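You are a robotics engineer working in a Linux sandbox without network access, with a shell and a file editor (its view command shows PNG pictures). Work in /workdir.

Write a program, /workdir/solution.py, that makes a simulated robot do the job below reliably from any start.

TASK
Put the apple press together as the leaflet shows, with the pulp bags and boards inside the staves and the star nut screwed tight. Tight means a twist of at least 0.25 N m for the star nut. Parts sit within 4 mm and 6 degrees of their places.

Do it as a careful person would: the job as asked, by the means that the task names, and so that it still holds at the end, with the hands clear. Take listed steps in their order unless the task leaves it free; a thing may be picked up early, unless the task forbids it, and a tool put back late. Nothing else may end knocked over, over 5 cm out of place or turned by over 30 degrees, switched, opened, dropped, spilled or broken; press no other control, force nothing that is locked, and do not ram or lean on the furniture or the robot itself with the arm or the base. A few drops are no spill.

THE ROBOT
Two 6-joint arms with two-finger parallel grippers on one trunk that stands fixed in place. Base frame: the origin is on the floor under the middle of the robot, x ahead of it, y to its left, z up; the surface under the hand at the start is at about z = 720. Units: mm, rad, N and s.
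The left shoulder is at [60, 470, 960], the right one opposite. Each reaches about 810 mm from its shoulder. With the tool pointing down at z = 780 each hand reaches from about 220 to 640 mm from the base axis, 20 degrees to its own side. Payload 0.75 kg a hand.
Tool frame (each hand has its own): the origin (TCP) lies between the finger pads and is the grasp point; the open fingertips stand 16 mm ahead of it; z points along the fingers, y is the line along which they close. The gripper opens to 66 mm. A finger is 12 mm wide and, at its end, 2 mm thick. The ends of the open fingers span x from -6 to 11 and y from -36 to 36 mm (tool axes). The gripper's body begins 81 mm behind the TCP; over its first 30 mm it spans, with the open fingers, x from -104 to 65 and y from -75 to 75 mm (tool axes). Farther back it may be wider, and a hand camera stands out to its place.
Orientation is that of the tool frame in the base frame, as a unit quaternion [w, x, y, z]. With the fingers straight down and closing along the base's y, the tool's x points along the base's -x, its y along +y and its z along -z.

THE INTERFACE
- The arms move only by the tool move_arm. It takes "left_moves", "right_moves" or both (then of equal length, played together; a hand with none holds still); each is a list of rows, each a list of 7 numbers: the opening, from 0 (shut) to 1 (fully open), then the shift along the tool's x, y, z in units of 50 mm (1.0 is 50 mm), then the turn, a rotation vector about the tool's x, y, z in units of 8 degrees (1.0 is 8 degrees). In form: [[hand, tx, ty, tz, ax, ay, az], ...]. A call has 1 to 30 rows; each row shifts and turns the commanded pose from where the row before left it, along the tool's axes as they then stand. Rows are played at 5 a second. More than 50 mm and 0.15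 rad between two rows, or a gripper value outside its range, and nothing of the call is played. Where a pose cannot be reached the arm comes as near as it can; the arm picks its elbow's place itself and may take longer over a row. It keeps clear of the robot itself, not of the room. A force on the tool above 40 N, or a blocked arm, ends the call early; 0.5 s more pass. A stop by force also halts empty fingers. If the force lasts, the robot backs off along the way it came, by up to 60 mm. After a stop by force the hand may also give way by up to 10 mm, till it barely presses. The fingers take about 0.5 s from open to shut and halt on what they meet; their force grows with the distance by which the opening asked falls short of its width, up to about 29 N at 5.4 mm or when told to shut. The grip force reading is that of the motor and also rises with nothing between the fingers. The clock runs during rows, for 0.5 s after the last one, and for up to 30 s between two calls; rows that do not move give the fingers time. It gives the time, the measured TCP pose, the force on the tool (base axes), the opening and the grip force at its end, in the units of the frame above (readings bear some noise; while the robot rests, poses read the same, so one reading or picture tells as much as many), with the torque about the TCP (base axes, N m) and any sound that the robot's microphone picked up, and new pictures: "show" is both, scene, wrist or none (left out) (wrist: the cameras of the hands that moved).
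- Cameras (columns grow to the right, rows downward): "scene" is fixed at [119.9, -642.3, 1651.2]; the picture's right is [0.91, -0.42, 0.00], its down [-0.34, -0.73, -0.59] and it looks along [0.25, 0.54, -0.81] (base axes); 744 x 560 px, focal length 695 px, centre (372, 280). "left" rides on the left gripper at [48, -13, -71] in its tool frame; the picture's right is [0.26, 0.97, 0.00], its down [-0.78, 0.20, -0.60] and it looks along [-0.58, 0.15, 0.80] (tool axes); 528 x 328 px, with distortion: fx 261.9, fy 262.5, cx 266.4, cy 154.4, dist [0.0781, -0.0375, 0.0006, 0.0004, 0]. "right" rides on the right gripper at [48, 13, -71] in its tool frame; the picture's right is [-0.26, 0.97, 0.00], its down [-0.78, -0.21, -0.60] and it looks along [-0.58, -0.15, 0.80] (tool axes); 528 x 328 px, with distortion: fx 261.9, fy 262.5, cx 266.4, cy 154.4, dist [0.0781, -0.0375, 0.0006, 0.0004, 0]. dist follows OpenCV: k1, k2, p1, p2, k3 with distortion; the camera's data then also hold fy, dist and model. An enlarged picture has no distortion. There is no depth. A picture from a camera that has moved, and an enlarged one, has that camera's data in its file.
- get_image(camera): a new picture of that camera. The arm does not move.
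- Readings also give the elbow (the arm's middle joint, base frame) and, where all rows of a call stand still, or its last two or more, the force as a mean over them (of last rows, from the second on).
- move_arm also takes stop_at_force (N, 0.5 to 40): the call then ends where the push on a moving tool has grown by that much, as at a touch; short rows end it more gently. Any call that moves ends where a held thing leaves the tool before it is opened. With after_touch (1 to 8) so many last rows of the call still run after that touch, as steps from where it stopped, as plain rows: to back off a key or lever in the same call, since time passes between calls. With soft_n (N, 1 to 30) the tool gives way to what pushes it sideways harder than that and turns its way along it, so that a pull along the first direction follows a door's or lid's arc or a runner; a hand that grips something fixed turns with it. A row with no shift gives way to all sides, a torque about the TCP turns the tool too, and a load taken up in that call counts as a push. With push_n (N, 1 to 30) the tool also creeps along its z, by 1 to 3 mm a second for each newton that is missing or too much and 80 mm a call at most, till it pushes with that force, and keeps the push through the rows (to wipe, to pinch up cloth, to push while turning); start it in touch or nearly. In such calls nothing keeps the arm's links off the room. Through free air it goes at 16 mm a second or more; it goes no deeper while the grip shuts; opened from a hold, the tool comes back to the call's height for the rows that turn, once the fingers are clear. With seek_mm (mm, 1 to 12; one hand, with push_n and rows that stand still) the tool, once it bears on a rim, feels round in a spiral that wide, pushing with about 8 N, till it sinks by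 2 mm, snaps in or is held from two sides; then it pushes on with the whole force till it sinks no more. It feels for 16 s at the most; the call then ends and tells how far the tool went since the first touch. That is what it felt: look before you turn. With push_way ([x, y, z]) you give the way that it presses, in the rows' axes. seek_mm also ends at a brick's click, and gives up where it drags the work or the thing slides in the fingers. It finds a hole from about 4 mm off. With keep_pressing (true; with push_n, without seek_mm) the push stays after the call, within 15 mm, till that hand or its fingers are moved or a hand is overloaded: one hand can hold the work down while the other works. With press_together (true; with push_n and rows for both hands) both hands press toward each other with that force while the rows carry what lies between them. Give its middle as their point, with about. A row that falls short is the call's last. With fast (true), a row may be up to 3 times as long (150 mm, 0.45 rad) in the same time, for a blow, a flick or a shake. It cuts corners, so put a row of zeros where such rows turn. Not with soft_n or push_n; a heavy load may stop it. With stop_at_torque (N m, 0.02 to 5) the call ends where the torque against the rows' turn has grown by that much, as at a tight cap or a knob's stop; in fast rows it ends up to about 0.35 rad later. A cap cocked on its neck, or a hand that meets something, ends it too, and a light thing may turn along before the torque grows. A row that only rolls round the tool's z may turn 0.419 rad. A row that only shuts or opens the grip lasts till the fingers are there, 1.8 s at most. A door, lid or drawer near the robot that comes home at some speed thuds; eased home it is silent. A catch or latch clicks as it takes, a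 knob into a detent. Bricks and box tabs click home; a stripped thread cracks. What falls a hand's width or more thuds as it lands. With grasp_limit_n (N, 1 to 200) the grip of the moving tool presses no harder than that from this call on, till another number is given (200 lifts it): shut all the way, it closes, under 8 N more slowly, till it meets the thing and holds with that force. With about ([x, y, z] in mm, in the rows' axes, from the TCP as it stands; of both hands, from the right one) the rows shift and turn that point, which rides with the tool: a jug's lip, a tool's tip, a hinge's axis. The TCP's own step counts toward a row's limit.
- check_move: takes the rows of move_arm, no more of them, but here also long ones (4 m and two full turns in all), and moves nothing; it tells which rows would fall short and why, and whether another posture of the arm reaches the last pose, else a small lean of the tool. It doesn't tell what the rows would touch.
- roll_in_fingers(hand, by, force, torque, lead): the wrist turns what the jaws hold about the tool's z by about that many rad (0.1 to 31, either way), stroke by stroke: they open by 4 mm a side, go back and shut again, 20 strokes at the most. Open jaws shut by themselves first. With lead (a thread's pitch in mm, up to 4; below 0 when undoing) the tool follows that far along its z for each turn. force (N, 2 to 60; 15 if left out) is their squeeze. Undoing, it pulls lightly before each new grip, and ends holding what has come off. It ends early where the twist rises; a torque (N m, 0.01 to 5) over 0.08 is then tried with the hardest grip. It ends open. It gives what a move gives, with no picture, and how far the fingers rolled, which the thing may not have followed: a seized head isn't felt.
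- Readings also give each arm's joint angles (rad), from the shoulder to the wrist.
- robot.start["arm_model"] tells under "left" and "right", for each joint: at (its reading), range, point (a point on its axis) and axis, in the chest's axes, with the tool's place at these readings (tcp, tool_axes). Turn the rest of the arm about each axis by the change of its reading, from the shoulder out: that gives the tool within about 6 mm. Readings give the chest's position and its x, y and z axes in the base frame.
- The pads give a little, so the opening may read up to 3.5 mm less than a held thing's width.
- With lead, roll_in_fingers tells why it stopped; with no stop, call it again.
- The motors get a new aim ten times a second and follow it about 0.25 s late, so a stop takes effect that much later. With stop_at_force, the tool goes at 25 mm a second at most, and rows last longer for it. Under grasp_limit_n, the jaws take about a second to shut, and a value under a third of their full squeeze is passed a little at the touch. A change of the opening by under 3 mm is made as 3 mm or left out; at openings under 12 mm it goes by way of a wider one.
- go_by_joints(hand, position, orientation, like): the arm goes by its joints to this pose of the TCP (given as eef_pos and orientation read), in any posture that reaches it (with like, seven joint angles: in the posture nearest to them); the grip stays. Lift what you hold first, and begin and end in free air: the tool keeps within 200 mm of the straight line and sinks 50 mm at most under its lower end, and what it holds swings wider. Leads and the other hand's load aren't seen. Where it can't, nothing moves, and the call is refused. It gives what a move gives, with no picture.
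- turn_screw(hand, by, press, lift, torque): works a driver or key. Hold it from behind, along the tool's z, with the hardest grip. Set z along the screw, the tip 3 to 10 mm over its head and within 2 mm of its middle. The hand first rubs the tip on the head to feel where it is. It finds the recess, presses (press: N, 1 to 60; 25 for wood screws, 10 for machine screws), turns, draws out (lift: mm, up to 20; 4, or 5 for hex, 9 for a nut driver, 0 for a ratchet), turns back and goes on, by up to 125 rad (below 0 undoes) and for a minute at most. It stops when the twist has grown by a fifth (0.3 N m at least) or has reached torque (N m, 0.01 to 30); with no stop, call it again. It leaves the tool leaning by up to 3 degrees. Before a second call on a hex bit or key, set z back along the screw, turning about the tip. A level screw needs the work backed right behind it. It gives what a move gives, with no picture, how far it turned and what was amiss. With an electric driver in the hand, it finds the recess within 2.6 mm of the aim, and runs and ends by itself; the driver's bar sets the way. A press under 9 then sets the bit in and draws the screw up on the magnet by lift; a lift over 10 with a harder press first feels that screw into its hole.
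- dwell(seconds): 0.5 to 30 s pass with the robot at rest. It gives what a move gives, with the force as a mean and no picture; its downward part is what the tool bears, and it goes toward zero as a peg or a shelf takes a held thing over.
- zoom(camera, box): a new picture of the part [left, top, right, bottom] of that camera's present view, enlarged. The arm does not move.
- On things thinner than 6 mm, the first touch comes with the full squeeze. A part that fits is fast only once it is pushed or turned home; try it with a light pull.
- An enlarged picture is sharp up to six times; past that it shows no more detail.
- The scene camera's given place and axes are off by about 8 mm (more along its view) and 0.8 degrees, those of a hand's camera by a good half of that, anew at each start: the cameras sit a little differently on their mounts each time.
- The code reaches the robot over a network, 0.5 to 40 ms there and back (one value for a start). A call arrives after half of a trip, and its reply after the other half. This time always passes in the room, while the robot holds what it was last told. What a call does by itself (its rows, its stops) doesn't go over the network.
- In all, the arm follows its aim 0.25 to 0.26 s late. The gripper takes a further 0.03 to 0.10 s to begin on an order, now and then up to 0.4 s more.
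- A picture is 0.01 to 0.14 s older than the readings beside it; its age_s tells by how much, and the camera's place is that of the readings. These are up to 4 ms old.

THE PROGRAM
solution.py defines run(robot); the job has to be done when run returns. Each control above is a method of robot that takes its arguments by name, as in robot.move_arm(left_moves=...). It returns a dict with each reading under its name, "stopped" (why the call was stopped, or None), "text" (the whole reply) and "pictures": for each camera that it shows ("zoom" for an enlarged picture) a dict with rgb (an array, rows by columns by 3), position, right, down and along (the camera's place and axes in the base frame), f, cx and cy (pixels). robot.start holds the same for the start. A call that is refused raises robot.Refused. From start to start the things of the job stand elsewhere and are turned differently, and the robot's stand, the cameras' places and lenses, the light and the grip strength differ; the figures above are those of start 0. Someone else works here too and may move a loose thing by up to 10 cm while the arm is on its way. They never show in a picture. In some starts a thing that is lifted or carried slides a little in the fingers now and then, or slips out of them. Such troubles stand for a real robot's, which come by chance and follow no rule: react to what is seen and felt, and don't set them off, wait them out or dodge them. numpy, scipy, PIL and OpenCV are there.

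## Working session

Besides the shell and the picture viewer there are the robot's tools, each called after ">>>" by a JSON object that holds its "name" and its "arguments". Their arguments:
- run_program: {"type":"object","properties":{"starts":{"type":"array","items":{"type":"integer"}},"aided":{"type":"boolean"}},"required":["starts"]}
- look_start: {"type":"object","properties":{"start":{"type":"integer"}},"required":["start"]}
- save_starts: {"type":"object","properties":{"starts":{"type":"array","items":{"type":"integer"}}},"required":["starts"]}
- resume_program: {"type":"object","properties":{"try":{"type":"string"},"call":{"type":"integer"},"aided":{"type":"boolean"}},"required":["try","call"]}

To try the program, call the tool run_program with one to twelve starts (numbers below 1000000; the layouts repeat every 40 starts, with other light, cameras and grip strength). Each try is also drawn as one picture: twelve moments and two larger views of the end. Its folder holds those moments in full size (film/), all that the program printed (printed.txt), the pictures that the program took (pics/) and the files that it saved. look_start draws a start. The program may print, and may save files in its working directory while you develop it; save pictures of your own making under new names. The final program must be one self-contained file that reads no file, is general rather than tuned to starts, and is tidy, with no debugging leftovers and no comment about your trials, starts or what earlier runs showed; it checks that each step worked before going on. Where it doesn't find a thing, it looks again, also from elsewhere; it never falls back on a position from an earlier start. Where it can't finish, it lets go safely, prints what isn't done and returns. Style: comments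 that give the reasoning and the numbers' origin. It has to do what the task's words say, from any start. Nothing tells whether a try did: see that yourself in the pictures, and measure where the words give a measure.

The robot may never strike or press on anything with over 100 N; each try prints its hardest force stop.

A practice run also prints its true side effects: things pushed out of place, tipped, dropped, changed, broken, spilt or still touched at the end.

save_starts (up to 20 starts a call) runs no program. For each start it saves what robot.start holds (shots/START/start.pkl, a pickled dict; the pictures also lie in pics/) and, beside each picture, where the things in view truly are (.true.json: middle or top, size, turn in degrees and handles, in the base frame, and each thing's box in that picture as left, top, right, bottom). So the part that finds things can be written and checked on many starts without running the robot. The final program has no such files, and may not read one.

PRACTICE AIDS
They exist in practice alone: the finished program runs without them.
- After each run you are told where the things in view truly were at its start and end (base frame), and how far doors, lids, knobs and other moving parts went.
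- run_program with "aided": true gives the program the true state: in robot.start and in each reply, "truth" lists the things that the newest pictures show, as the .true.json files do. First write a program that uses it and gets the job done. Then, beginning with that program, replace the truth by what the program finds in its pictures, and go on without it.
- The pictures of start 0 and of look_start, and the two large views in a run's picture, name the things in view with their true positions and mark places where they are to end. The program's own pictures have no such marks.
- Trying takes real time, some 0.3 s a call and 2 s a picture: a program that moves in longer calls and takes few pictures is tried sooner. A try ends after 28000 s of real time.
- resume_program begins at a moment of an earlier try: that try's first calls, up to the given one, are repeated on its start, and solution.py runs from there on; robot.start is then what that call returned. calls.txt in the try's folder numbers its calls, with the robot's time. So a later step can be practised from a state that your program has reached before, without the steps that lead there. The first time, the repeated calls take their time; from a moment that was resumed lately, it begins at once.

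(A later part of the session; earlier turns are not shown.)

```bash
cd /workdir; cat src/p72_survey.py
```

```text
# ------------------------------------------------------------------ survey

WORK_AREA = np.array([190, 740, -680, 600])     # x from, to, y from, to: the table as far as an arm reaches
TILE = 10.0             # the table is mapped in squares of this size
TILES = np.stack(np.meshgrid(np.arange(*WORK_AREA[:2], TILE), np.arange(*WORK_AREA[2:], TILE), TABLE, indexing="ij"), 3)
# Round the rim and on the spindle's top; a camera that has these in view sees the whole pan.
PAN_POINTS = np.r_[ring(circle(92, 16), 46), [[0, 0, SPINDLE_TOP]]]
SPOUT_POINTS = np.array([[0, -99, 30], [0, -104, 28], [0, -109, 24]])
PAN_DOUBT = spread((25, 25, 0.3), (0.03, 0.03, 5))      # it stands flat on the table
LIKE_ENOUGH = 0.33      # close up, parts come to a likeness of 0.45 to 0.8, and grain and shadows to under 0.25


def samples(thing, T=None):
    """Some points all over a thing's surface, a little outside it; of the pan, those that parts do not cover."""
    if thing.kind is PAN:
        return apply(thing.T, PAN_POINTS)
    mesh = thing.kind.mesh
    some = slice(None, None, len(mesh.points) // 40 + 1)
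    return apply(thing.T if T is None else T, mesh.points[some] + 0.5 * mesh.outward[some])


class Survey(Cell):
    """Finding the pan, calibrating on it, and finding everything else."""

    def __init__(self, robot):
        super().__init__(robot)
        self.pan = None
        self.bare = np.zeros(TILES.shape[:2])       # above 0 where the table was seen with nothing on it
        self.probe = Thing(self.belief, PAN, np.eye(4), spread(1, 1))      # stands in for candidates

    def nearest_arm(self, point):
        return min(self.arms, key=lambda arm: np.linalg.norm(point - shoulder(arm.sign)))

    def weigh(self, kind, T, doubt, pictures):
        """Fit a candidate: its likeness and its pose."""
        self.probe.kind = kind
        self.probe.put(T, doubt)
        fit = Fit(self.probe, pictures, self.bodies())
        return fit.likeness, fit.T

    # The pan is the landmark for everything else.

    def find_pan(self):
        for arm in sorted(self.arms, key=lambda a: abs(a.tool[1, 3])):
            self.go(arm, HOME)
        for x, y in ((430, -30), (430, -30), (400, -220), (400, 160), (560, -30)):
            arm = self.arms[y < 0] if abs(y) > 100 else self.arms[self.random.integers(2)]
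            q = self.viewpoint(arm, np.array([[x, y, TABLE + 40]]), (380, 430), (62, 88))
            if q is not None:
                self.go(arm, q)
                pictures = [self.picture(arm.camera)]
                weighed = [self.weigh(PAN, T, spread((6, 6, 0.3), (0.03, 0.03, 8)), pictures)
                           for T in search(PAN, pictures, WORK_AREA, TABLE, 5)]
                value, T = max(weighed, key=lambda w: w[0], default=(0, None))
                if value > LIKE_ENOUGH:
                    self.pan = self.add(PAN, shift(*T[:2, 3], TABLE) @ turn(Z, heading(T)), PAN_DOUBT)
                    return
        raise Stuck("the pan was not found")

    def calibrate(self):
        """Show the pan to each hand's camera from all sorts of postures."""
        views = []
        for arm in sorted(self.arms, key=lambda a: -effort(a.q, HOME)):
            been = [arm.q]

            def sameness(_, q):
                distance = np.min([np.linalg.norm((q - b) * [2, 2, 2, 1, 1.5, 0.7], axis=1) for b in been], 0)
                return -2.5 * np.minimum(distance, 1.8)

            for elevation in ((65, 88), (50, 70), (30, 50), (55, 80), (30, 50), (40, 60)):
                points = samples(self.pan)
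                q = self.viewpoint(arm, points, (240, 380), elevation, sameness, 0.75)
                if q is not None:
                    self.go(arm, q)
                    been.append(q)
                    views.append((self.picture(arm.camera, points, 35), [a.reading for a in self.arms]))
                    self.sight_pan([views[-1][0]])
            self.go(arm, HOME)
        # The first fits began degrees off, where errors do not add up linearly.  So all are done again.
        now = [a.reading for a in self.arms]
        for owner in self.arms + [a.camera for a in self.arms]:
            self.belief.restart(owner.block, np.diag(owner.doubt ** 2))
        self.pan.put(self.pan.T, PAN_DOUBT)
        good = []
        for picture, readings in views + [(None, now)]:
            for arm, reading in zip(self.arms, readings):
                arm.arrive(reading)
            if picture and self.sight_pan([picture]):
                good.append(picture.freeze())
        if any(sum(p.camera is a.camera for p in good) < 3 for a in self.arms):
            raise Stuck("the arms could not be calibrated on the pan")
        self.find_spout(good)

    def sight_pan(self, pictures):
        """Correct cameras and arms by the pan, where these pictures show enough of it."""
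        fit = self.fit(self.pan, pictures)
        good = fit.amount > 40 and fit.likeness > 0.3 and fit.surprise < 9
        if good:
            fit.accept()
        return good

    def find_spout(self, pictures):
        """Turn the pan's frame by whole pockets till its -y is where something red sticks out from the rim."""
        ways = [self.pan.T @ turn(Z, rad(30 * k)) for k in range(12)]
        red = []
        for T in ways:
            points = apply(T, SPOUT_POINTS)
            red.append(np.mean([0] + [v for p in pictures
                                      for v in p.colour_of(points, "red")[self.outside_pan(p, points)]]))
        order = np.argsort(red)
        if red[order[-1]] < red[order[-2]] + 0.15:
            raise Stuck("the pan's spout was not made out")
        self.pan.relabel(turn(Z, rad(30 * order[-1])))

    def outside_pan(self, picture, points):
        """Which points a picture shows against something else than the pan."""
        eye = picture.T[:3, 3]
        beyond = points + (points - eye) * ((points[:, 2] - TABLE - 10) / (eye[2] - points[:, 2]))[:, None]
        return unhidden(picture, beyond, self.bodies())

    # The loose things.

    def cover(self, region, times):
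        """Wide pictures, frozen, that show each place in a region so many times."""
        places = np.stack(np.meshgrid(np.arange(*region[:2], 45.0), np.arange(*region[2:], 45.0), TABLE + 25),
                          -1).reshape(-1, 3)
        places = places[np.linalg.norm(places - self.pan.middle, axis=1) > 110]
        lacking, pictures, eyes = np.full(len(places), float(times)), [], [np.zeros(3)]
        near = np.linalg.norm(places[:, None] - places, axis=2) < 130

        def sameness(T, _):
            return -np.minimum(np.min([np.linalg.norm(T[:, :3, 3] - e, axis=1) for e in eyes], 0), 150) / 100

        for arm in sorted(self.arms, key=lambda a: -effort(a.q, HOME)):
            mine = np.array([self.nearest_arm(p) is arm for p in places])
            for _ in range(3 * times):
                worst = np.argmax(near @ (lacking * mine))
                if near[worst] @ (lacking * mine) < 5:
                    break
                some = near[worst] & (lacking > 0)
                q = self.viewpoint(arm, places[some], (300, 420), (48, 85), sameness, 0.7)
                if q is None:
                    lacking[some] *= 0.4
                    continue
                self.go(arm, q)
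                pictures.append(self.picture(arm.camera))
                self.sight_pan(pictures[-1:])
                eyes.append(pictures[-1].freeze().T[:3, 3])
                seen = unhidden(pictures[-1], places, self.bodies()) & (np.linalg.norm(places - eyes[-1], axis=1) < 540)
                lacking = np.maximum(lacking - seen, 0)
        return pictures

    def candidates(self, kind, pictures, region, count, level=(TABLE + BOARD_TOP) / 2):
        """Places in frozen pictures where a thing of this kind may be, as (likeness, pose), the surest first."""
        weighed = []
        for T in search(kind, pictures, region, level, count):
            middle = apply(T, kind.mesh.middle)
            near = [p for p in pictures if unhidden(p, middle[None], self.bodies())[0]]
            near = sorted(near, key=lambda p: np.linalg.norm(p.T[:3, 3] - middle) / p.f)[:4]
            if near:
                doubt = spread((6, 6, 0.5), (0.1, 0.1, 2)) if kind in (RACK, MAT, LEAFLET) else spread(4, 4)
                value, T = self.weigh(kind, T, doubt, near)
                weighed.append((value * (0.7 if len(near) == 1 else 1), T))
        return sorted(weighed, key=lambda w: -w[0])

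    def vacant(self, kind, T):
        """Whether a thing could be at T without lying in another."""
        others = Placed([s for t in self.things if t.kind not in (MAT, TRAY) for s in t.solids()])
        return Placed([(s, T) for s in kind.solids]).gap(others, 0) > -5

    def confirm(self, things):
        """Look closely at each thing from two directions.  Those that prove not to be there are returned."""
        ways = {t: [-Z] for t in things}        # from which it has been looked at
        good = {t: [] for t in things}          # the pictures that show it
        false = []

        def novelty(thing, eyes):
            way = (eyes - thing.middle) / np.linalg.norm(eyes - thing.middle, axis=-1, keepdims=True)
            return np.min([np.linalg.norm(way - old, axis=-1) for old in ways[thing]], 0)

        def note(thing, way, picture):
            ways[thing].append(way)
            good[thing] += [picture.freeze()] if picture else []
            if len(good[thing]) == 2:
                self.ground(thing, good.pop(thing))
            elif len(ways[thing]) - len(good[thing]) > 2:
                false.append(thing)
                del good[thing]

        while good:
            target = min(good, key=lambda t: min(np.linalg.norm(t.middle - a.tool[:3, 3]) for a in self.arms))
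            arm, q = self.nearest_arm(target.middle), None
            for share, far in ((0.9, 320), (0.6, 450)):
                q = q if q is not None else self.viewpoint(
                    arm, samples(target), (190, far), (35, 85),
                    lambda T, _: -4 * np.minimum(novelty(target, T[:, :3, 3]), 0.6), share, but=[target])
            if q is None:
                note(target, Z, None)
                continue
            self.go(arm, q)
            eye = arm.camera.T[:3, 3]
            for thing in list(good):
                bodies = self.bodies(but=[thing]) + self.robot_solids()
                if thing is target or (novelty(thing, eye) > 0.4 and np.linalg.norm(eye - thing.middle) < 400 and
                                       self.in_sight(arm.camera.T, arm.camera, samples(thing), bodies) > 0.9):
                    picture = self.picture(arm.camera, samples(thing), 22)
                    fit = self.fit(thing, [picture])
                    if thing.kind is HOOP and fit.likeness > LIKE_ENOUGH:
                        self.find_lugs(thing, fit)
                        fit = self.fit(thing, [picture])
                    note(thing, unit(eye - thing.middle), picture if fit.likeness > LIKE_ENOUGH else None)
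        return false

    def ground(self, thing, pictures):
        """Fit a thing to these pictures: flat on what is under it, unless some other pose fits clearly better.

        Left free, an outline can slip onto a shadow or an inner edge, which makes it some millimetres too low.
        """
        free = self.fit(thing, pictures)
        thing.put(free.T, spread(1.5, 1.5))
        T, (x, y, z) = thing.T, thing.middle
        rest = max((rest for rest, _ in thing.kind.rests), key=lambda rest: T[2, :3] @ rest[2, :3])
        level = BOARD_TOP if self.on_board(thing.middle[None]) else TABLE
        height = level + apply(rest, thing.kind.mesh.middle)[2]
        R = rot(np.cross(T[:3, :3] @ rest[2, :3], Z)) @ T[:3, :3]
        flat = pose((x, y, height), R) @ shift(*-thing.kind.mesh.middle)
        corners = apply(flat, thing.kind.mesh.corners)
        # What sticks into a board when laid flat on the table is in truth propped on that board's edge.
        propped = level == TABLE and self.on_board(corners[corners[:, 2] < BOARD_TOP - 2], 3).any()
        if T[2, :3] @ rest[2, :3] > math.cos(rad(15)) and abs(z - height) < 14 and not propped:
            thing.put(flat, spread((4, 4, 0.3), (0.3, 0.3, 3)))
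            fit = self.fit(thing, pictures)
            if fit.likeness > free.likeness - 0.08:
                thing.put(fit.T, spread((1.2, 1.2, 0.4), (0.4, 0.4, 1)))
            else:
                thing.put(T, spread(1.5, 1.5))

    def on_board(self, points, inset=0):
        """Which of these points lie over one of the work boards, by at least so many mm."""
        over = np.zeros(len(points), bool)
        for board in self.all_of(MAT) + self.all_of(TRAY):
            corners, at = board.kind.solids[0].corners[:, :2], apply(inv(board.T), points)[:, :2]
            over |= ((at > corners.min(0) + inset) & (at < corners.max(0) - inset)).all(1)
        return over

    def find_lugs(self, hoop, fit):
        """The band fits equally well at any turn and outweighs the lugs, so they are sought by themselves."""
        lugs, turns = Mesh(*LUGS), np.radians(np.arange(-90, 90, 2.0))
        support = np.zeros(len(turns))
        for picture, d in zip(fit.pictures, fit.delta.reshape(-1, 7)):
            for k, angle in enumerate(turns):
                o = Outline(picture, lugs, moved(fit.start, d) @ turn(Z, angle), picture.robot_solids)
                edges = picture.edges_at(o.uv, direction_bins(o.normals), 2)
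                red = picture.colour_at(o.within, "red")
                support[k] += o.weights @ (edges + 0.3 * red) / (o.weights.sum() + 10)
        best = turns[np.argmax(support + 0.02 * (turns == 0))]
        if abs(best) > rad(3):
            hoop.relabel(turn(Z, best))
            hoop.loosen(spread(0, (0, 0, 2)))

    def hunt(self, things, pictures, region):
        """Find these things in frozen pictures, and make sure of each.  Returns those that were not found."""
        self.things = [t for t in self.things if t not in things]
        kinds = dict.fromkeys(t.kind for t in things)
        places = {k: [T for value, T in self.candidates(k, pictures, region, 3 + 3 * sum(t.kind is k for t in things))
                      if value > 0.15] for k in kinds}
        missing = list(things)
        for _ in range(4):
            tried = []
            for thing in missing:
                places[thing.kind] = [T for T in places[thing.kind] if self.vacant(thing.kind, T)]
                if places[thing.kind]:
                    thing.put(places[thing.kind].pop(0), spread(4, 4))
                    self.things.append(thing)
                    tried.append(thing)
            if not tried:
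                break
            false = self.confirm(tried)
            self.things = [t for t in self.things if t not in false]
            missing = [t for t in missing if t not in self.things]
        return missing

    def find_leaflet(self):
        """It stands behind the pan, higher than anything else."""
        x, y = self.pan.T[:2, 3]
        pictures = []
        for arm in self.arms * 2:
            q = self.viewpoint(arm, np.array([[x + 250, y, TABLE + 110]]), (430, 600), (25, 55),
                               lambda T, _: -3 * T[:, 0, 2])
            if q is not None:
                self.go(arm, q)
                pictures.append(self.picture(arm.camera).freeze())
                self.go(arm, HOME)
            if len(pictures) > 1:
                for value, T in self.candidates(LEAFLET, pictures, (x + 150, x + 480, y - 300, y + 300), 4, TABLE)[:1]:
                    if value > LIKE_ENOUGH:
                        self.add(LEAFLET, T, spread(2, 1))
                        self.unexplored = UNEXPLORED[:1]
                        return
        raise Stuck("the leaflet was not found")

    def find_boards(self, pictures):
        """The bare work board, and the one with the staves.  Returns whether both are known now."""
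        if not self.all_of(TRAY):
            for value, T in self.candidates(RACK, pictures, WORK_AREA, 4, BOARD_TOP)[:1]:
                if value > 0.25:
                    self.add_rack(T, pictures)
        if self.all_of(TRAY) and not self.all_of(MAT):
            y = self.pan.T[1, 3]
            beyond = (WORK_AREA[2], y) if self.all_of(TRAY)[0].middle[1] > y else (y, WORK_AREA[3])
            for value, T in self.candidates(MAT, pictures, (*WORK_AREA[:2], *beyond), 6, TABLE)[:1]:
                if value > 0.3:
                    self.add(MAT, T, spread(2, 1))
        return bool(self.all_of(MAT))

    def add_rack(self, T, pictures):
        def wooden(T):
            points = apply(T, ring(rectangle(100, 200) + [170, 0], 0))
            return np.mean([0] + [v for p in pictures for v in p.colour_of(points, "beech")[unhidden(p, points)]])

        # Shifted by one socket it would fit nearly as well, so those places are weighed too.
        near = sorted(pictures, key=lambda p: -unhidden(p, apply(T, RACK.mesh.corners)).sum())[:4]
        T = max((self.weigh(RACK, T @ shift(x, y), spread((2, 2, 0.5), (0.1, 0.1, 1)), near)
                 for x, y in ((0, 0), (0, 44), (0, -44), (62, 0), (-62, 0))), key=lambda w: w[0])[1]
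        # Its board goes on for 250 mm on one side of the staves.
        T = max((T, T @ turn(Z, math.pi)), key=wooden)
        self.add(TRAY, T, spread(1, 0.5))
        for socket in SOCKETS:
            self.add(STAVE, T @ socket, spread((1.5, 1.5, 1), (1, 1, 2)))

    def map_table(self, pictures):
        """Its edges differ from start to start, and there are cloths and other things on it."""
        places = TILES.reshape(-1, 3)
        for picture in pictures:
            votes = unhidden(picture, places, self.bodies()) * (picture.colour_of(places, "blue") - 0.5)
            self.bare += votes.reshape(self.bare.shape)

    def level_under(self, points):
        """The height of a work board or of the bare table, if all these points lie over the one or the other."""
        if self.on_board(points).all():
            return BOARD_TOP
        tiles = np.round((points - TILES[0, 0])[:, :2] / TILE).astype(int)
        if ((tiles >= 0) & (tiles < self.bare.shape)).all() and (self.bare[tuple(tiles.T)] > 0).all():
            return TABLE
        return None

    def survey(self):
        self.find_pan()
        self.calibrate()
        self.find_leaflet()
        missing = [Thing(self.belief, kind, np.eye(4), spread(1, 1))
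                   for kind in (HOOP, BAG, BAG, BLOCK, NUT, WASHER, BOARD, BOARD)]
        x, y = self.pan.T[:2, 3]
        # The parts are laid out within an arm's length of the pan; failing that, the whole table is searched.
        for region in (np.clip([x - 220, x + 200, y - 480, y + 440], WORK_AREA[[0, 0, 2, 2]], WORK_AREA[[1, 1, 3, 3]]),
                       WORK_AREA, WORK_AREA):
            pictures = self.cover(region, 3)
            complete = self.find_boards(pictures)
            missing = self.hunt(missing, pictures, WORK_AREA)
            self.map_table(pictures)
            if complete and not missing:
                self.unexplored = []
                return
        lost = [t.kind.name for t in missing] + [k.name for k in (TRAY, MAT) if not self.all_of(k)]
        raise Stuck("not found: " + ", ".join(lost))
```

```bash
cd /workdir; cat dev/h_job.py; cat dev/t_job.py; cat dev/harness.py
```

```text
# ---- dev: logging of the job's steps
def _seatname(s): return '%s%d'%(s.kind.name,round(math.degrees(heading(s.local))/30)%12) if s else 'station'
def rel(th,goal):
    d=difference(th.T,goal); R=goal[:3,:3]; return 'off',R.T@d[:3],np.degrees(R.T@d[3:])
logged(Planner,'order',lambda s,r,seats:[_seatname(x) for x in r])
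logged(Planner,'plan',lambda s,r,seat,things,*a:(_seatname(seat),r.arm.name,'held' if r.source.thing.holder else centre(r.source.thing),'->',_seatname(r.target.seat),r.goal[:3,3],'cost',r.cost,'tilt %.0f'%(180-lean(r.grasp)),'w',float(r.width),'way',r.target.way[-1][:3,3]))
logged(Hands,'take',lambda s,r,t:(r,'width',float(t.arm.width),'of',float(t.width)))
logged(Hands,'arrive',lambda s,r,t:(r,*rel(t.arm.load,t.goal),'grasp off %.1f mm %.1f deg'%apart(inv(t.arm.load.local),t.grasp)))
logged(Hands,'enter',lambda s,r,arm,goal,m:(r,*rel(arm.load,goal),'F',vec(arm,'wrist_force')))
logged(Hands,'deliver',lambda s,r,t,*a:(r,*rel(t.source.thing,t.goal)))
logged(Hands,'sink',lambda s,r,arm,goal,h:(h,*rel(arm.load,goal),'F',vec(arm,'wrist_force')))
_br=Hands.bring
def _logbr(s,arm,T,on,pt,*a):
    m=lambda:T[:3,:3].T@(apply(arm.tool,pt)-apply(T,pt)); b=m(); n=ROB.n; _br(s,arm,T,on,pt,*a); log('bring (tool axes)',b,'->',m(),ROB.n-n)
Hands.bring=_logbr
def truth_of(c,th):
    r=ROB.get_image(camera='scene'); tr=r.get('truth') or []; key=dict(bag='bag',board='board',stave='stave').get(th.kind.name,th.kind.name)
    T=[t for t in tr if key in t['name']]; pn=[t for t in tr if 'pan' in t['name']]
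    if not T or not pn: return None
    P=shift(*pn[0]['centre'][:2],720)@turn(Z,rad(pn[0]['yaw']))@shift(0,11); near=apply(inv(c.pan.T),centre(th)); t=min(T,key=lambda t:np.linalg.norm(apply(inv(P),t['centre'])-near))
    d=apply(inv(P),t['centre'])-near
    return (d,t['yaw']-pn[0]['yaw'],t['tilt']) if np.linalg.norm(d)<25 else None
_fill=Job.fill
def _logfill(s,seat):
    _fill(s,seat); th=[t for t in s.things if t.seat is seat][0]
    log('FILLED',_seatname(seat),'misfit %.1f mm %.1f deg'%tuple(misfit(th,s.pan.T@seat.local)),*(['truth-belief',truth_of(s,th)] if ROB.truth else [])); checkpoint(s,_seatname(seat))
Job.fill=_logfill
_fa=Job.find_again
def _logfa(s,th): log('LOST',th.kind.name,centre(th),'held' if th.holder else ''); _fa(s,th); log('FOUND',th.kind.name,centre(th),'lean',lean(th.T))
Job.find_again=_logfa
def adopt(c):
    "an old checkpoint becomes a Job"
    c.__class__=Job
    for k,v in dict(shunned=[],sighted={},tight=False,cameras=[c.scene]+[a.camera for a in c.arms]).items(): c.__dict__.setdefault(k,v)
    for t in c.things+[c.probe]: t.__dict__.setdefault('seat',None); t.__dict__.setdefault('carrier',t.__dict__.pop('holder',None))
    c.__dict__.setdefault('turned',0.); c.__dict__.setdefault('friction',[.15])
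    for a in c.arms: a.both=c.arms; a.__dict__.setdefault('gripped',0.); a.__dict__.setdefault('command',forward(a.sign,a.aim))
    return c
_lg=Hands.let_go
def _loglg(s,arm,o):
    if not arm.load: log('let go of nothing, width',float(arm.width))
    _lg(s,arm,o)
Hands.let_go=_loglg
def sounds(arm): return [l for l in arm.reply['text'].splitlines() if 'sound' in l.lower() or 'hear' in l.lower()]
logged(Job,'follow_nut',lambda s,r,nut:(r,'yaw',math.degrees(heading(nut.T)),'lean',lean(nut.T),'pan',s.pan.T[:2,3],math.degrees(heading(s.pan.T))))
logged(Job,'screw',lambda s,r,nut:(r,))
_wi=Hands.wind
def _logwi(s,arm,T,n,a,*p,**k):
    try: _wi(s,arm,T,n,a,*p,**k)
    finally: log('wind %.0f got %.1f'%(math.degrees(a),math.degrees(heading(T@inv(arm.tool)))),'F',vec(arm,'wrist_force'),'T',vec(arm,'wrist_torque'),'w',float(arm.width),sounds(arm))
Hands.wind=_logwi
_cg=Counted.__getattr__
def _cget(s,k):
    f=_cg(s,k)
    def g(**kw):
        r=f(**kw); x=[l for l in r.get('text','').splitlines() if 'sound' in l.lower() or 'heard' in l.lower()]
        if x: log('SOUND',x)
        return r
    return g
Counted.__getattr__=_cget
_ro=Cell.route
def _logro(s,arm,q0,q1,*a):
    g=[Placed(arm.with_load(q)).gap(Placed(s.other(arm).with_load(s.other(arm).q)),40) for q in(q0,q1)]
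    if min(g)<25: log('CLOSE to other arm',arm.name,np.array(g))
    return _ro(s,arm,q0,q1,*a)
Cell.route=_logro
_sv=Survey.survey
def _logsv(s): _sv(s); describe(s); checkpoint(s,"surveyed")
Survey.survey=_logsv
def finish(c,work):
    for step in (work,c.withdraw):
        try: step()
        except Exception: log(traceback.format_exc()); print('FAILED',traceback.format_exc().splitlines()[-1])
    print('calls',ROB.n,'real',round(time.time()-T0),'cpu',round(time.process_time()),'undone:',c.undone())
def run(robot):
    c=Job(begin(robot)); finish(c,c.work)
# ---- dev harness: call counter, log, overlays, checkpoints
import pickle,time,traceback,os,io,sys
np.set_printoptions(precision=2,suppress=True,linewidth=220)
class Counted:
    def __init__(s,r): s.r=r; s.n=0; s.start=r.start; s.Refused=r.Refused; s.truth=r.start.get('truth'); s.last=r.start
    def __getattr__(s,k):
        f=getattr(s.r,k)
        def g(**kw):
            s.n+=1; r=f(**kw); s.last=r
            if r.get('truth'): s.truth=r['truth']
            if r.get('stopped'): log('STOP',k,r['stopped'])
            return r
        return g
ROB=None; T0=time.time()
def log(*a):
    with open('log.txt','a') as f: print('%4d %5.0f'%(ROB.n if ROB else 0,(ROB.last.get('t') or 0) if ROB else 0),*['%.2f'%x if isinstance(x,float) else x for x in a],file=f)
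def _statics():
    d={k:v for k,v in globals().items() if isinstance(v,(type,Kind,Mesh))}
    for k,v in list(d.items()):
        if isinstance(v,Kind): d[k+'.mesh']=v.mesh
    for k in('UNEXPLORED','FINGERS','PALM','LIMBS'):
        for i,v in enumerate(globals()[k]): d[f'{k}{i}']=v
    for i,v in enumerate([s for st in STEPS for s in st]): d[f'SEAT{i}']=v
    d['robot']=ROB; return d
def checkpoint(obj,tag):
    ids={id(v):k for k,v in _statics().items()}
    class P(pickle.Pickler):
        def persistent_id(s,o): return ids.get(id(o))
    for a in obj.arms: a.reply={k:v for k,v in a.reply.items() if k!='pictures'}
    with open(f'ck_{ROB.n}.pkl','wb') as f: P(f).dump(obj)
    log('CHECKPOINT',tag)
def vec(arm,k): return np.array(arm.reply[arm.name+"_"+k])
def restore(path):
    d=_statics()
    class U(pickle.Unpickler):
        def persistent_load(s,k): return d[k]
    ROB.n=int(path.rsplit('_',1)[1][:-4]); return U(open(path,'rb')).load()
def overlay(p,items):
    im=p.rgb.copy()
    for o,col in items:
        for u in o.uv: cv2.circle(im,tuple(int(round(x*16)) for x in u),12,col,-1,cv2.LINE_AA,4)
    return im
_fit=Cell.fit; FITS=[0]
def _logfit(self,thing,pictures):
    f=_fit(self,thing,pictures); FITS[0]+=1; os.makedirs('dbg',exist_ok=True); d=difference(f.T,thing.T)
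    log('  fit',FITS[0],thing.kind.name,''.join(p.camera.name[0] for p in pictures),'like %.2f score %.2f col %.2f n %.0f surp %.1f'%(f.likeness,f.score,f.colour,f.amount,f.surprise),'moved',d[:3],np.degrees(d[3:]))
    for p,o in zip(pictures,f.outlines(f.delta)):
        cv2.imwrite('dbg/%04d_%03d_%s_%s.jpg'%(ROB.n,FITS[0],thing.kind.name.split()[0],p.camera.name[0]),overlay(p,[(o,(0,255,0))])[...,::-1])
    return f
Cell.fit=_logfit
def begin(robot):
    global ROB; ROB=Counted(robot); return ROB
def describe(c):
    for t in c.things:
        if t.kind is not STAVE: log(t.kind.name,centre(t),'z',t.T[2,3],'lean',lean(t.T),'yaw',math.degrees(heading(t.T)))
    for a in c.arms: log(a.name,'off',np.degrees(a.errors[:6]),'base',a.errors[24:],'cast',a.camera.cast)
def logged(cls,name,fmt):
    f=getattr(cls,name)
    def g(self,*a,**k):
        r=f(self,*a,**k); log(name,*fmt(self,r,*a,**k)); return r
    setattr(cls,name,g)
logged(Survey,'candidates',lambda s,r,kind,*a:(kind.name,' | '.join('%.2f (%.0f,%.0f) l%.0f'%(v,*apply(T,kind.mesh.middle)[:2],lean(T)) for v,T in r[:5])))
logged(Survey,'confirm',lambda s,r,things:([t.kind.name for t in things],'false:',[t.kind.name for t in r]))
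_cover=Survey.cover
def _savecover(self,*a):
    r=_cover(self,*a); os.makedirs('dbg',exist_ok=True); log('cover',len(r))
    for i,p in enumerate(r): cv2.imwrite('dbg/%04d_cover%02d.jpg'%(ROB.n,i),p.rgb[...,::-1])
    return r
Survey.cover=_savecover
def centre(t): return t.middle
```

```bash
cd /workdir; cat src/p40_belief.py src/p45_pictures.py
```

```text
# ------------------------------------------------------------------ belief
# The arms and cameras are some millimetres and degrees from where they read, anew at each start, while a
# stave has under a millimetre of play in its pocket.  So one Kalman filter holds the errors of both arms,
# all three cameras and every thing, and each picture of anything known corrects them all.

class Belief:
    """Covariance of all errors.  Each owner keeps its own values and takes corrections by correct()."""

    def __init__(self):
        self.P = np.zeros((0, 0))
        self.owners = []

    def join(self, owner, spread):
        n = len(self.P)
        self.P = np.pad(self.P, (0, len(spread)))
        self.owners.append(owner)
        block = slice(n, n + len(spread))
        self.restart(block, np.diag(np.square(spread)))
        return block

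    def restart(self, block, covariance):
        self.P[block, :] = self.P[:, block] = 0
        self.P[block, block] = covariance

    def fade(self, block, keep, spread):
        """Keep so much of what is known of these errors; the rest is drawn anew."""
        self.P[block, :] *= keep[:, None]
        self.P[:, block] *= keep
        self.P[block, block] += np.diag(np.square(spread) * (1 - keep ** 2))

    def learn(self, A, noise, H, b):
        """Take in evidence (information H, gradient b) on the quantities A @ errors + noise."""
        PA = self.P @ A.T
        gain = PA @ np.linalg.inv(np.eye(len(b)) + H @ (A @ PA + noise))
        self.P -= gain @ H @ PA.T
        self.P = (self.P + self.P.T) / 2
        correction = gain @ b
        for owner in self.owners:
            owner.correct(correction[owner.block])


def spread(mm, deg):
    """Six standard deviations, from one or three each for shift and turn."""
    return np.r_[np.broadcast_to(mm, 3), np.radians(np.broadcast_to(deg, 3))]


class Thing:
    """A thing in the room.  If a hand or the pan carries it, `local` is its pose in that one's axes."""

    def __init__(self, belief, kind, T, doubt):
        self.belief, self.kind, self.local, self.carrier = belief, kind, T, None
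        self.block = belief.join(self, doubt)
        self.seat = None

    @property
    def T(self):
        return self.local if self.carrier is None else self.carrier.T @ self.local

    @property
    def middle(self):
        return apply(self.T, self.kind.mesh.middle)

    @property
    def holder(self):
        """The arm that holds it, if any."""
        return None if isinstance(self.carrier, Thing) else self.carrier

    def correct(self, d):
        self.local = moved(self.local, d)

    def put(self, T, doubt, carrier=None):
        """Believe it anew at T, give or take `doubt`."""
        self.carrier = carrier
        self.local = T if carrier is None else inv(carrier.T) @ T
        self.belief.restart(self.block, 0)
        self.loosen(doubt)

    def relabel(self, S):
        """Move its axes by S, as between two poses in which it looks the same."""
        A, P = adjoint(inv(S)), self.belief.P
        self.local = self.local @ S
        P[self.block] = A @ P[self.block]
        P[:, self.block] = P[:, self.block] @ A.T

    def loosen(self, doubt, about=None):
        """Allow that it has moved by `doubt` in the frame `about`, or else in the base axes about its middle."""
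        A = adjoint(inv(self.T) @ (pose(self.middle) if about is None else about)) * doubt
        self.belief.P[self.block, self.block] += A @ A.T

    def twist(self):
        """How its motion about the base origin depends on the errors."""
        A = np.zeros((6, len(self.belief.P))) if self.carrier is None else self.carrier.twist()
        A[:, self.block] = adjoint(self.T)
        return A

    def solids(self, T=None):
        T = self.T if T is None else T
        return [(s, T) for s in self.kind.solids]


def camera_pose(picture):
    u, _, v = np.linalg.svd(np.array([picture["right"], picture["down"], picture["along"]], float).T)
    return pose(picture["position"], u @ v)


class Camera:
    """The scene camera, or that of an arm (then `mount` is its pose in the tool's axes)."""

    def __init__(self, belief, name, picture, arm=None):
        self.belief, self.name, self.arm = belief, name, arm
        self.mount = camera_pose(picture) if arm is None else inv(arm.tool) @ camera_pose(picture)
        self.f, self.centre = picture["f"], np.array([picture["cx"], picture["cy"]], float)
        self.size = np.array(picture["rgb"].shape[1::-1])
        self.scale, self.cast = 0.0, None
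        # The mounts' errors as the robot's description gives them, and a little on the focal length.
        self.doubt = np.r_[spread((8, 8, 14), 0.9) if arm is None else spread((3.5, 3.5, 7), 0.4), 0.003]
        self.block = belief.join(self, self.doubt)

    @property
    def T(self):
        return self.mount if self.arm is None else self.arm.tool @ self.mount

    def correct(self, d):
        self.mount = moved(self.mount, d)
        self.scale += d[6]

    def twist(self):
        A = np.zeros((6, len(self.belief.P))) if self.arm is None else self.arm.twist()
        A[:, self.block.start:self.block.stop - 1] = adjoint(self.T)
        return A


# ---------------------------------------------------------------- pictures

BINS = 8        # directions of edges that are told apart
# Each material's range of log(red / green), log(blue / green) and log(brightness), in sun and shade, once the
# camera's colour cast is taken off so that the table's first two come to TABLE_TINT.
COLOURS = {"red": ((0.8, 9), (-9, 9), (0, 9)),
           "oak": ((0.28, 0.68), (-2.2, -0.42), (0, 9)),
           "beech": ((0.19, 0.5), (-1.2, -0.26), (3.6, 9)),
           "walnut": ((0.28, 0.7), (-0.9, -0.18), (0, 4.55)),
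           "cream": ((0.03, 0.18), (-0.75, -0.12), (3.8, 9)),
           "grey": ((-0.05, 0.12), (-0.2, 0.05), (3.9, 9)),
           "black": ((-0.12, 0.2), (-0.25, 0.18), (0, 4.45)),
           "white": ((-0.06, 0.12), (-0.16, 0.06), (4.8, 9)),
           "blue": ((-0.4, -0.03), (-0.12, 0.3), (3.7, 9))}
TABLE_TINT = np.array([-0.13, 0.07])
GRAIN = np.float32(1 / 160)     # what is worked out for every pixel is kept in one byte, in steps of this


def packed(values):
    return cv2.convertScaleAbs(values.reshape(len(values), -1), alpha=1 / float(GRAIN)).reshape(values.shape)


class Picture:
    """An enlarged (and so undistorted) picture.  While `frozen` is None its camera has not moved since."""

    def __init__(self, camera, data, robot_solids):
        self.camera, self.rgb = camera, data["rgb"]
        self.given_f = data["f"]
        self.centre = np.array([data["cx"], data["cy"]], float) - 0.5     # pixel centres are whole numbers here
        self.size = np.array(self.rgb.shape[1::-1])
        self.robot_solids = robot_solids
        self.frozen = None
        self.maps = {}
        # The square root evens out the grain and the contrast between light and shade.
        self.image = cv2.GaussianBlur(np.sqrt(self.rgb.astype(np.float32) + 6), (0, 0), 0.8)
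        if camera.cast is None:
            tints = self.tints(np.zeros(2))
            table = self.fitting(tints, "blue") > 0.9
            if table.mean() > 0.08:
                camera.cast = np.median(tints[:2, table], 1) - TABLE_TINT

    @property
    def T(self):
        return self.camera.T if self.frozen is None else self.frozen

    @property
    def f(self):
        return self.given_f * (1 + self.camera.scale)

    def freeze(self):
        self.frozen = self.T
        return self

    def pixels(self, points):
        """Where points (in the camera's axes) show."""
        return points[..., :2] / np.maximum(points[..., 2:], 1.0) * self.f + self.centre

    def shows(self, points, border=3):
        uv = self.pixels(points)
        return (points[..., 2] > 20) & ((uv > border) & (uv < self.size - 1 - border)).all(-1)

    def edges_at(self, uv, bins, blur):
        """How clearly (0 to about 1) an edge across each of these directions runs within `blur` px of each place."""
        if 0 not in self.maps:
            self.maps[0] = packed(oriented_edges(self.image))
        if blur not in self.maps:
            self.maps[blur] = np.array([packed(cv2.GaussianBlur(m * GRAIN, (0, 0), blur) * (blur * 1.6))
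                                        for m in self.maps[0]])
        return self.maps[blur][(bins, *self.whole(uv))] * GRAIN

    def tints(self, cast):
        r, g, b = np.moveaxis(2 * np.log(self.image), 2, 0)
        return np.array([r - g - cast[0], b - g - cast[1], (r + g + b) / 3], np.float32)

    @staticmethod
    def fitting(tints, colour):
        fits = 1
        for value, (low, high), soft in zip(tints, COLOURS[colour], (0.05, 0.08, 0.3)):
            fits = fits * np.clip(np.minimum(value - low, high - value) / soft + 0.7, 0, 1)
        return fits

    def colour_at(self, uv, colour, over=1):
        """How well (0 to 1) these places, each taken over a square of so many px, fit a material."""
        if colour not in self.maps:
            cast = (0, 0) if self.camera.cast is None else self.camera.cast
            self.maps[colour] = packed(self.fitting(self.tints(cast), colour))
        return (self.maps[colour] if over == 1 else cv2.blur(self.maps[colour], (over, over)))[self.whole(uv)] * GRAIN

    def colour_of(self, points, colour):
        """The same for points in the base axes."""
        return self.colour_at(self.pixels(apply(inv(self.T), points)), colour)

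    def whole(self, uv):
        """Row and column of the pixels nearest to these places."""
        return tuple(np.clip(uv[..., i] + 0.5, 0, self.size[i] - 1).astype(np.int32) for i in (1, 0))

    def edges_across(self, uv, normals, reach):
        """The four strongest edges within `reach` px along each normal: how far along, and how clear."""
        steps = np.arange(-reach - 1, reach + 1.01, 0.5)
        profile = 0
        for aside in (-1.5, 0, 1.5):
            at = ((uv + aside * normals[:, ::-1] * [-1, 1])[:, None] + steps[:, None] * normals[:, None])
            profile = profile + cv2.remap(self.image, at.astype(np.float32), None, cv2.INTER_LINEAR,
                                          borderMode=cv2.BORDER_REPLICATE)
        slope = np.linalg.norm(profile[:, 4:] - profile[:, :-4], axis=2) / 3
        before, at, after = slope[:, :-2], slope[:, 1:-1], slope[:, 2:]
        peaks = at * ((at > before) & (at >= after))
        places = steps[3:-3] + 0.25 * (after - before) / np.maximum(2 * at - after - before, 1e-6) * (peaks > 0)
        best = np.argsort(-peaks, 1)[:, :4]
        strength = np.take_along_axis(peaks, best, 1) ** 2
        return np.take_along_axis(places, best, 1), strength / (strength + 0.5)


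def oriented_edges(image):
    """Thinned edges of a picture, sorted by the direction of their normal."""
    gx, gy = (cv2.Sobel(image, cv2.CV_32F, *d) / 4 for d in ((1, 0), (0, 1)))
    xx, yy, xy = (cv2.GaussianBlur(p.sum(2), (0, 0), 0.7) for p in (gx * gx, gy * gy, gx * gy))
    energy = cv2.magnitude(xx - yy, 2 * xy)
    double = cv2.phase(xx - yy, 2 * xy)
    ridge = np.clip(2.2 * (energy / (cv2.GaussianBlur(energy, (0, 0), 2.0) + 1e-4) - 1), 0, 1)
    clarity = ridge * energy / (energy + 0.25)
    return np.array([clarity * np.maximum(np.cos(double - 2 * math.pi * k / BINS), 0) ** 3 for k in range(BINS)],
                    np.float32)


def direction_bins(normals):
    return np.round(np.arctan2(normals[..., 1], normals[..., 0]) * BINS / math.pi).astype(int) % BINS


class Outline:
    """The edges of a mesh at pose T that a picture should show, and how they move with the mesh."""

    def __init__(self, picture, mesh, T, others):
        view = inv(picture.T)
        C = view @ T
        index, self.outer = mesh.edges_from(inv(C)[:3, 3])
        points = apply(C, mesh.points[index])
        seen = picture.shows(points)
        seen[seen] = ~hidden(points[seen], [(mesh, C)] + [(body, view @ at) for body, at in others])
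        index, self.outer = index[seen], self.outer[seen]
        points = apply(C, mesh.rounded(index, self.outer, inv(C)[:3, 3]))
        self.uv = picture.pixels(points)
        self.within = picture.pixels(points - 2.5 * mesh.outward[index] @ C[:3, :3].T)
        along = (picture.pixels(points + 0.1 * mesh.tangents[index] @ C[:3, :3].T) - self.uv) * 10
        length = np.linalg.norm(along, axis=1) + 1e-9
        self.normals = along[:, ::-1] * [-1, 1] / length[:, None]
        # Points closer than 4 px tell the same.
        self.weights = np.minimum(1, length * mesh.lengths[index] / 4) * np.where(self.outer, 1.0, mesh.relief)
        slope = np.concatenate([np.broadcast_to(np.eye(2), (len(index), 2, 2)),
                                -(points[:, :2] / points[:, 2:])[..., None]], 2)
        slope = slope * (picture.f / points[:, 2])[:, None, None] @ C[:3, :3]
        # Pixels for each of: the mesh's shift and turn in its own axes, and the focal length's error.
        self.motion = np.concatenate([slope, np.cross(mesh.points[index][:, None], slope),
                                      (self.uv - picture.centre)[..., None]], 2)
        self.across = np.einsum("ni,nij->nj", self.normals, self.motion)


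FROZEN_DOUBT = spread(1.0, 0.2)     # of a camera that has moved on since


class Fit:
    """A thing's pose fitted to the edges in some pictures.  Nothing is believed until accept()."""

    def __init__(self, thing, pictures, others, seed=0):
        self.thing, self.pictures, self.others = thing, pictures, others
        self.mesh, self.start, belief = thing.kind.mesh, thing.T, thing.belief
        back = adjoint(inv(self.start))
        n = 7 * len(pictures)
        # Seven quantities for each picture: the thing's error as seen from that camera, and the lens's.
        vague = np.r_[spread(thing.kind.vague, thing.kind.vague / 2), 1e-4]
        self.A, self.noise = np.zeros((n, len(belief.P))), np.diag(np.tile(vague ** 2, len(pictures)))
        for k, picture in enumerate(pictures):
            rows = slice(7 * k, 7 * k + 6)
            self.A[rows] = back @ thing.twist()
            if picture.frozen is None:
                self.A[rows] -= back @ picture.camera.twist()
                self.A[7 * k + 6, picture.camera.block.stop - 1] = 1
            else:
                B = adjoint(inv(self.start) @ picture.T)
                self.noise[rows, rows] += B @ np.diag(FROZEN_DOUBT ** 2) @ B.T
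        self.prior = self.A @ belief.P @ self.A.T + self.noise
        self.root = np.linalg.cholesky(self.prior + 1e-12 * np.eye(n))
        self.random = np.random.default_rng(seed)
        self.score = self.amount = self.colour = self.surprise = 0.0
        self.delta, self.H, self.b = np.zeros(n), np.zeros((n, n)), np.zeros(n)
        self.search()

    def outlines(self, delta):
        """Each picture's outline of the thing, were its errors these."""
        out = []
        for picture, d in zip(self.pictures, delta.reshape(-1, 7)):
            outline = Outline(picture, self.mesh, moved(self.start, d), self.others + picture.robot_solids)
            outline.uv = outline.uv + outline.motion[..., 6] * d[6]
            out.append(outline)
        return out

    def search(self):
        """Try many poses that the belief allows on blurred edges, then refine the few best."""
        outlines = self.outlines(self.delta)
        if sum(o.weights.sum() for o in outlines) < 8:
            return
        swing = max(np.sqrt(np.square(o.across @ self.root[7 * k:7 * k + 7]).sum(1).mean())
                    for k, o in enumerate(outlines) if len(o.uv))
        starts = [np.zeros(len(self.delta))]
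        if swing > 1.5:
            starts = self.likely_poses(outlines, swing)
        best = max((self.refine(self.root @ z) for z in starts), key=lambda r: r[0])
        _, self.delta, self.H, self.b, self.score, self.colour, self.amount = best
        self.surprise = np.linalg.norm(np.linalg.solve(self.root, self.delta))

    def likely_poses(self, outlines, swing):
        blur = 2 if swing < 7 else 4 if swing < 20 else 7
        slopes = np.concatenate([o.across @ self.root[7 * k:7 * k + 7] for k, o in enumerate(outlines)])
        strength, axes = np.linalg.eigh(slopes.T @ slopes / len(slopes))
        strength, axes = np.sqrt(strength[strength > 0.1]), axes[:, strength > 0.1]     # px for one deviation

        def merit(w, blur):
            total = 0
            for k, (picture, o) in enumerate(zip(self.pictures, outlines)):
                some = slice(None, None, len(o.uv) // 160 + 1)
                motion = (o.motion[some] @ self.root[7 * k:7 * k + 7] @ axes).astype(np.float32)
                shifts = np.swapaxes(motion @ w.T.astype(np.float32), 1, 2)
                uv, within = (a[some, None].astype(np.float32) + shifts for a in (o.uv, o.within))
                found = (picture.edges_at(uv, direction_bins(o.normals[some])[:, None], blur)
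                         + 0.3 * picture.colour_at(within, self.thing.kind.colour))
                total = total + o.weights[some] @ found * some.step
            return total / sum(o.weights.sum() for o in outlines) - 0.004 * np.square(w).sum(1)

        def distinct(w, value, count, px):
            kept = []
            for i in np.argsort(-value)[:300]:
                if len(kept) < count and all(np.linalg.norm((w[i] - k) * strength) > px for k in kept):
                    kept.append(w[i])
            return np.array(kept)

        w = self.random.normal(size=(3000, len(strength))) * np.linspace(0, 2.5, 3000)[:, None] ** 0.5
        w = distinct(w, merit(w, blur), 8, 1.5 * blur)
        for step, blur in ((1.0 * blur, blur), (0.6 * blur, blur), (0.6 * blur, min(blur, 4)), (1.5, 2), (0.8, 2)):
            tries = w[:, None] + self.random.normal(size=(len(w), 60, w.shape[1])) * np.minimum(
                step / strength / 1.5, 0.7) * np.linspace(0, 1.5, 60)[:, None]
            value = merit(tries.reshape(-1, w.shape[1]), blur).reshape(len(w), 60)
            w, value = tries[np.arange(len(w)), value.argmax(1)], value.max(1)
        good = value > value.max() - 0.1
        return list(distinct(w[good], value[good], 3, 2.5) @ axes.T)

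    def refine(self, delta):
        """Pull the outline onto the nearest edges, with a narrowing sense of what is near."""
        n = len(delta)
        for widths in ((3.0, 2.4, 2.0, 1.6), (1.6, 1.2, 1.0, 0.9, 0.9)):
            outlines, base = self.outlines(delta), delta
            found = [p.edges_across(o.uv, o.normals, math.ceil(2.5 * widths[0])) if len(o.uv) else None
                     for p, o in zip(self.pictures, outlines)]
            for width in widths:
                H, b, matched = np.zeros((n, n)), np.zeros(n), 0.0
                for k, (o, edges) in enumerate(zip(outlines, found)):
                    if edges is not None:
                        rows = slice(7 * k, 7 * k + 7)
                        miss = edges[0] - (o.across @ (delta - base)[rows])[:, None]
                        chance = edges[1] * np.exp(-0.5 * (miss / (1.3 * width)) ** 2)
                        total = chance.sum(1) + 1e-9
                        weight = o.weights * total / (total + 0.15)
                        matched += weight.sum()
                        # Neighbouring points err alike, so each counts as a fifth.
                        weighted = o.across.T * (0.2 * weight / width ** 2)
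                        H[rows, rows] = weighted @ o.across
                        b[rows] = weighted @ ((chance * miss).sum(1) / total + o.across @ delta[rows])
                delta = self.prior @ np.linalg.solve(np.eye(n) + H @ self.prior, b)
        amount = sum(o.weights.sum() for o in outlines)
        score = matched / max(amount, 8)
        colour = sum(o.weights @ p.colour_at(o.within, self.thing.kind.colour)
                     for p, o in zip(self.pictures, outlines)) / max(amount, 8)
        unlikely = np.square(np.linalg.solve(self.root, delta)).sum()
        return score + 0.4 * colour - 0.003 * unlikely, delta, H, b, score, colour, amount

    @cached_property
    def likeness(self):
        """How surely (0 to 1) this is the thing: it has its colour, and clear edges in every direction.

        Wood grain or a board's rim can stand in for the edges of one direction, so the weaker ones count.
        """
        support, amounts = [0.0], [6.0]
        for p, o in zip(self.pictures, self.outlines(self.delta)):
            bins = direction_bins(o.normals)
            clear = np.minimum(p.edges_at(o.uv, bins, 1) / 0.6, 1)
            for k in range(BINS):
                amounts.append(o.weights[bins == k].sum() + 1e-9)
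                support.append(o.weights[bins == k] @ clear[bins == k] / amounts[-1])
        order = np.argsort(support)
        share = np.diff(np.minimum(np.cumsum(np.array(amounts)[order]) / sum(amounts), 0.55), prepend=0) / 0.55
        return share @ np.array(support)[order] * min(1.0, 0.4 + 1.5 * self.colour) - 0.001 * self.surprise ** 2

    @property
    def T(self):
        """The pose that accept() would lead to."""
        P = self.thing.belief.P
        gain = P[self.thing.block] @ self.A.T @ np.linalg.inv(np.eye(len(self.b)) + self.H @ self.prior)
        return moved(self.start, gain @ self.b)

    def accept(self):
        self.thing.belief.learn(self.A, self.noise, self.H, self.b)
```

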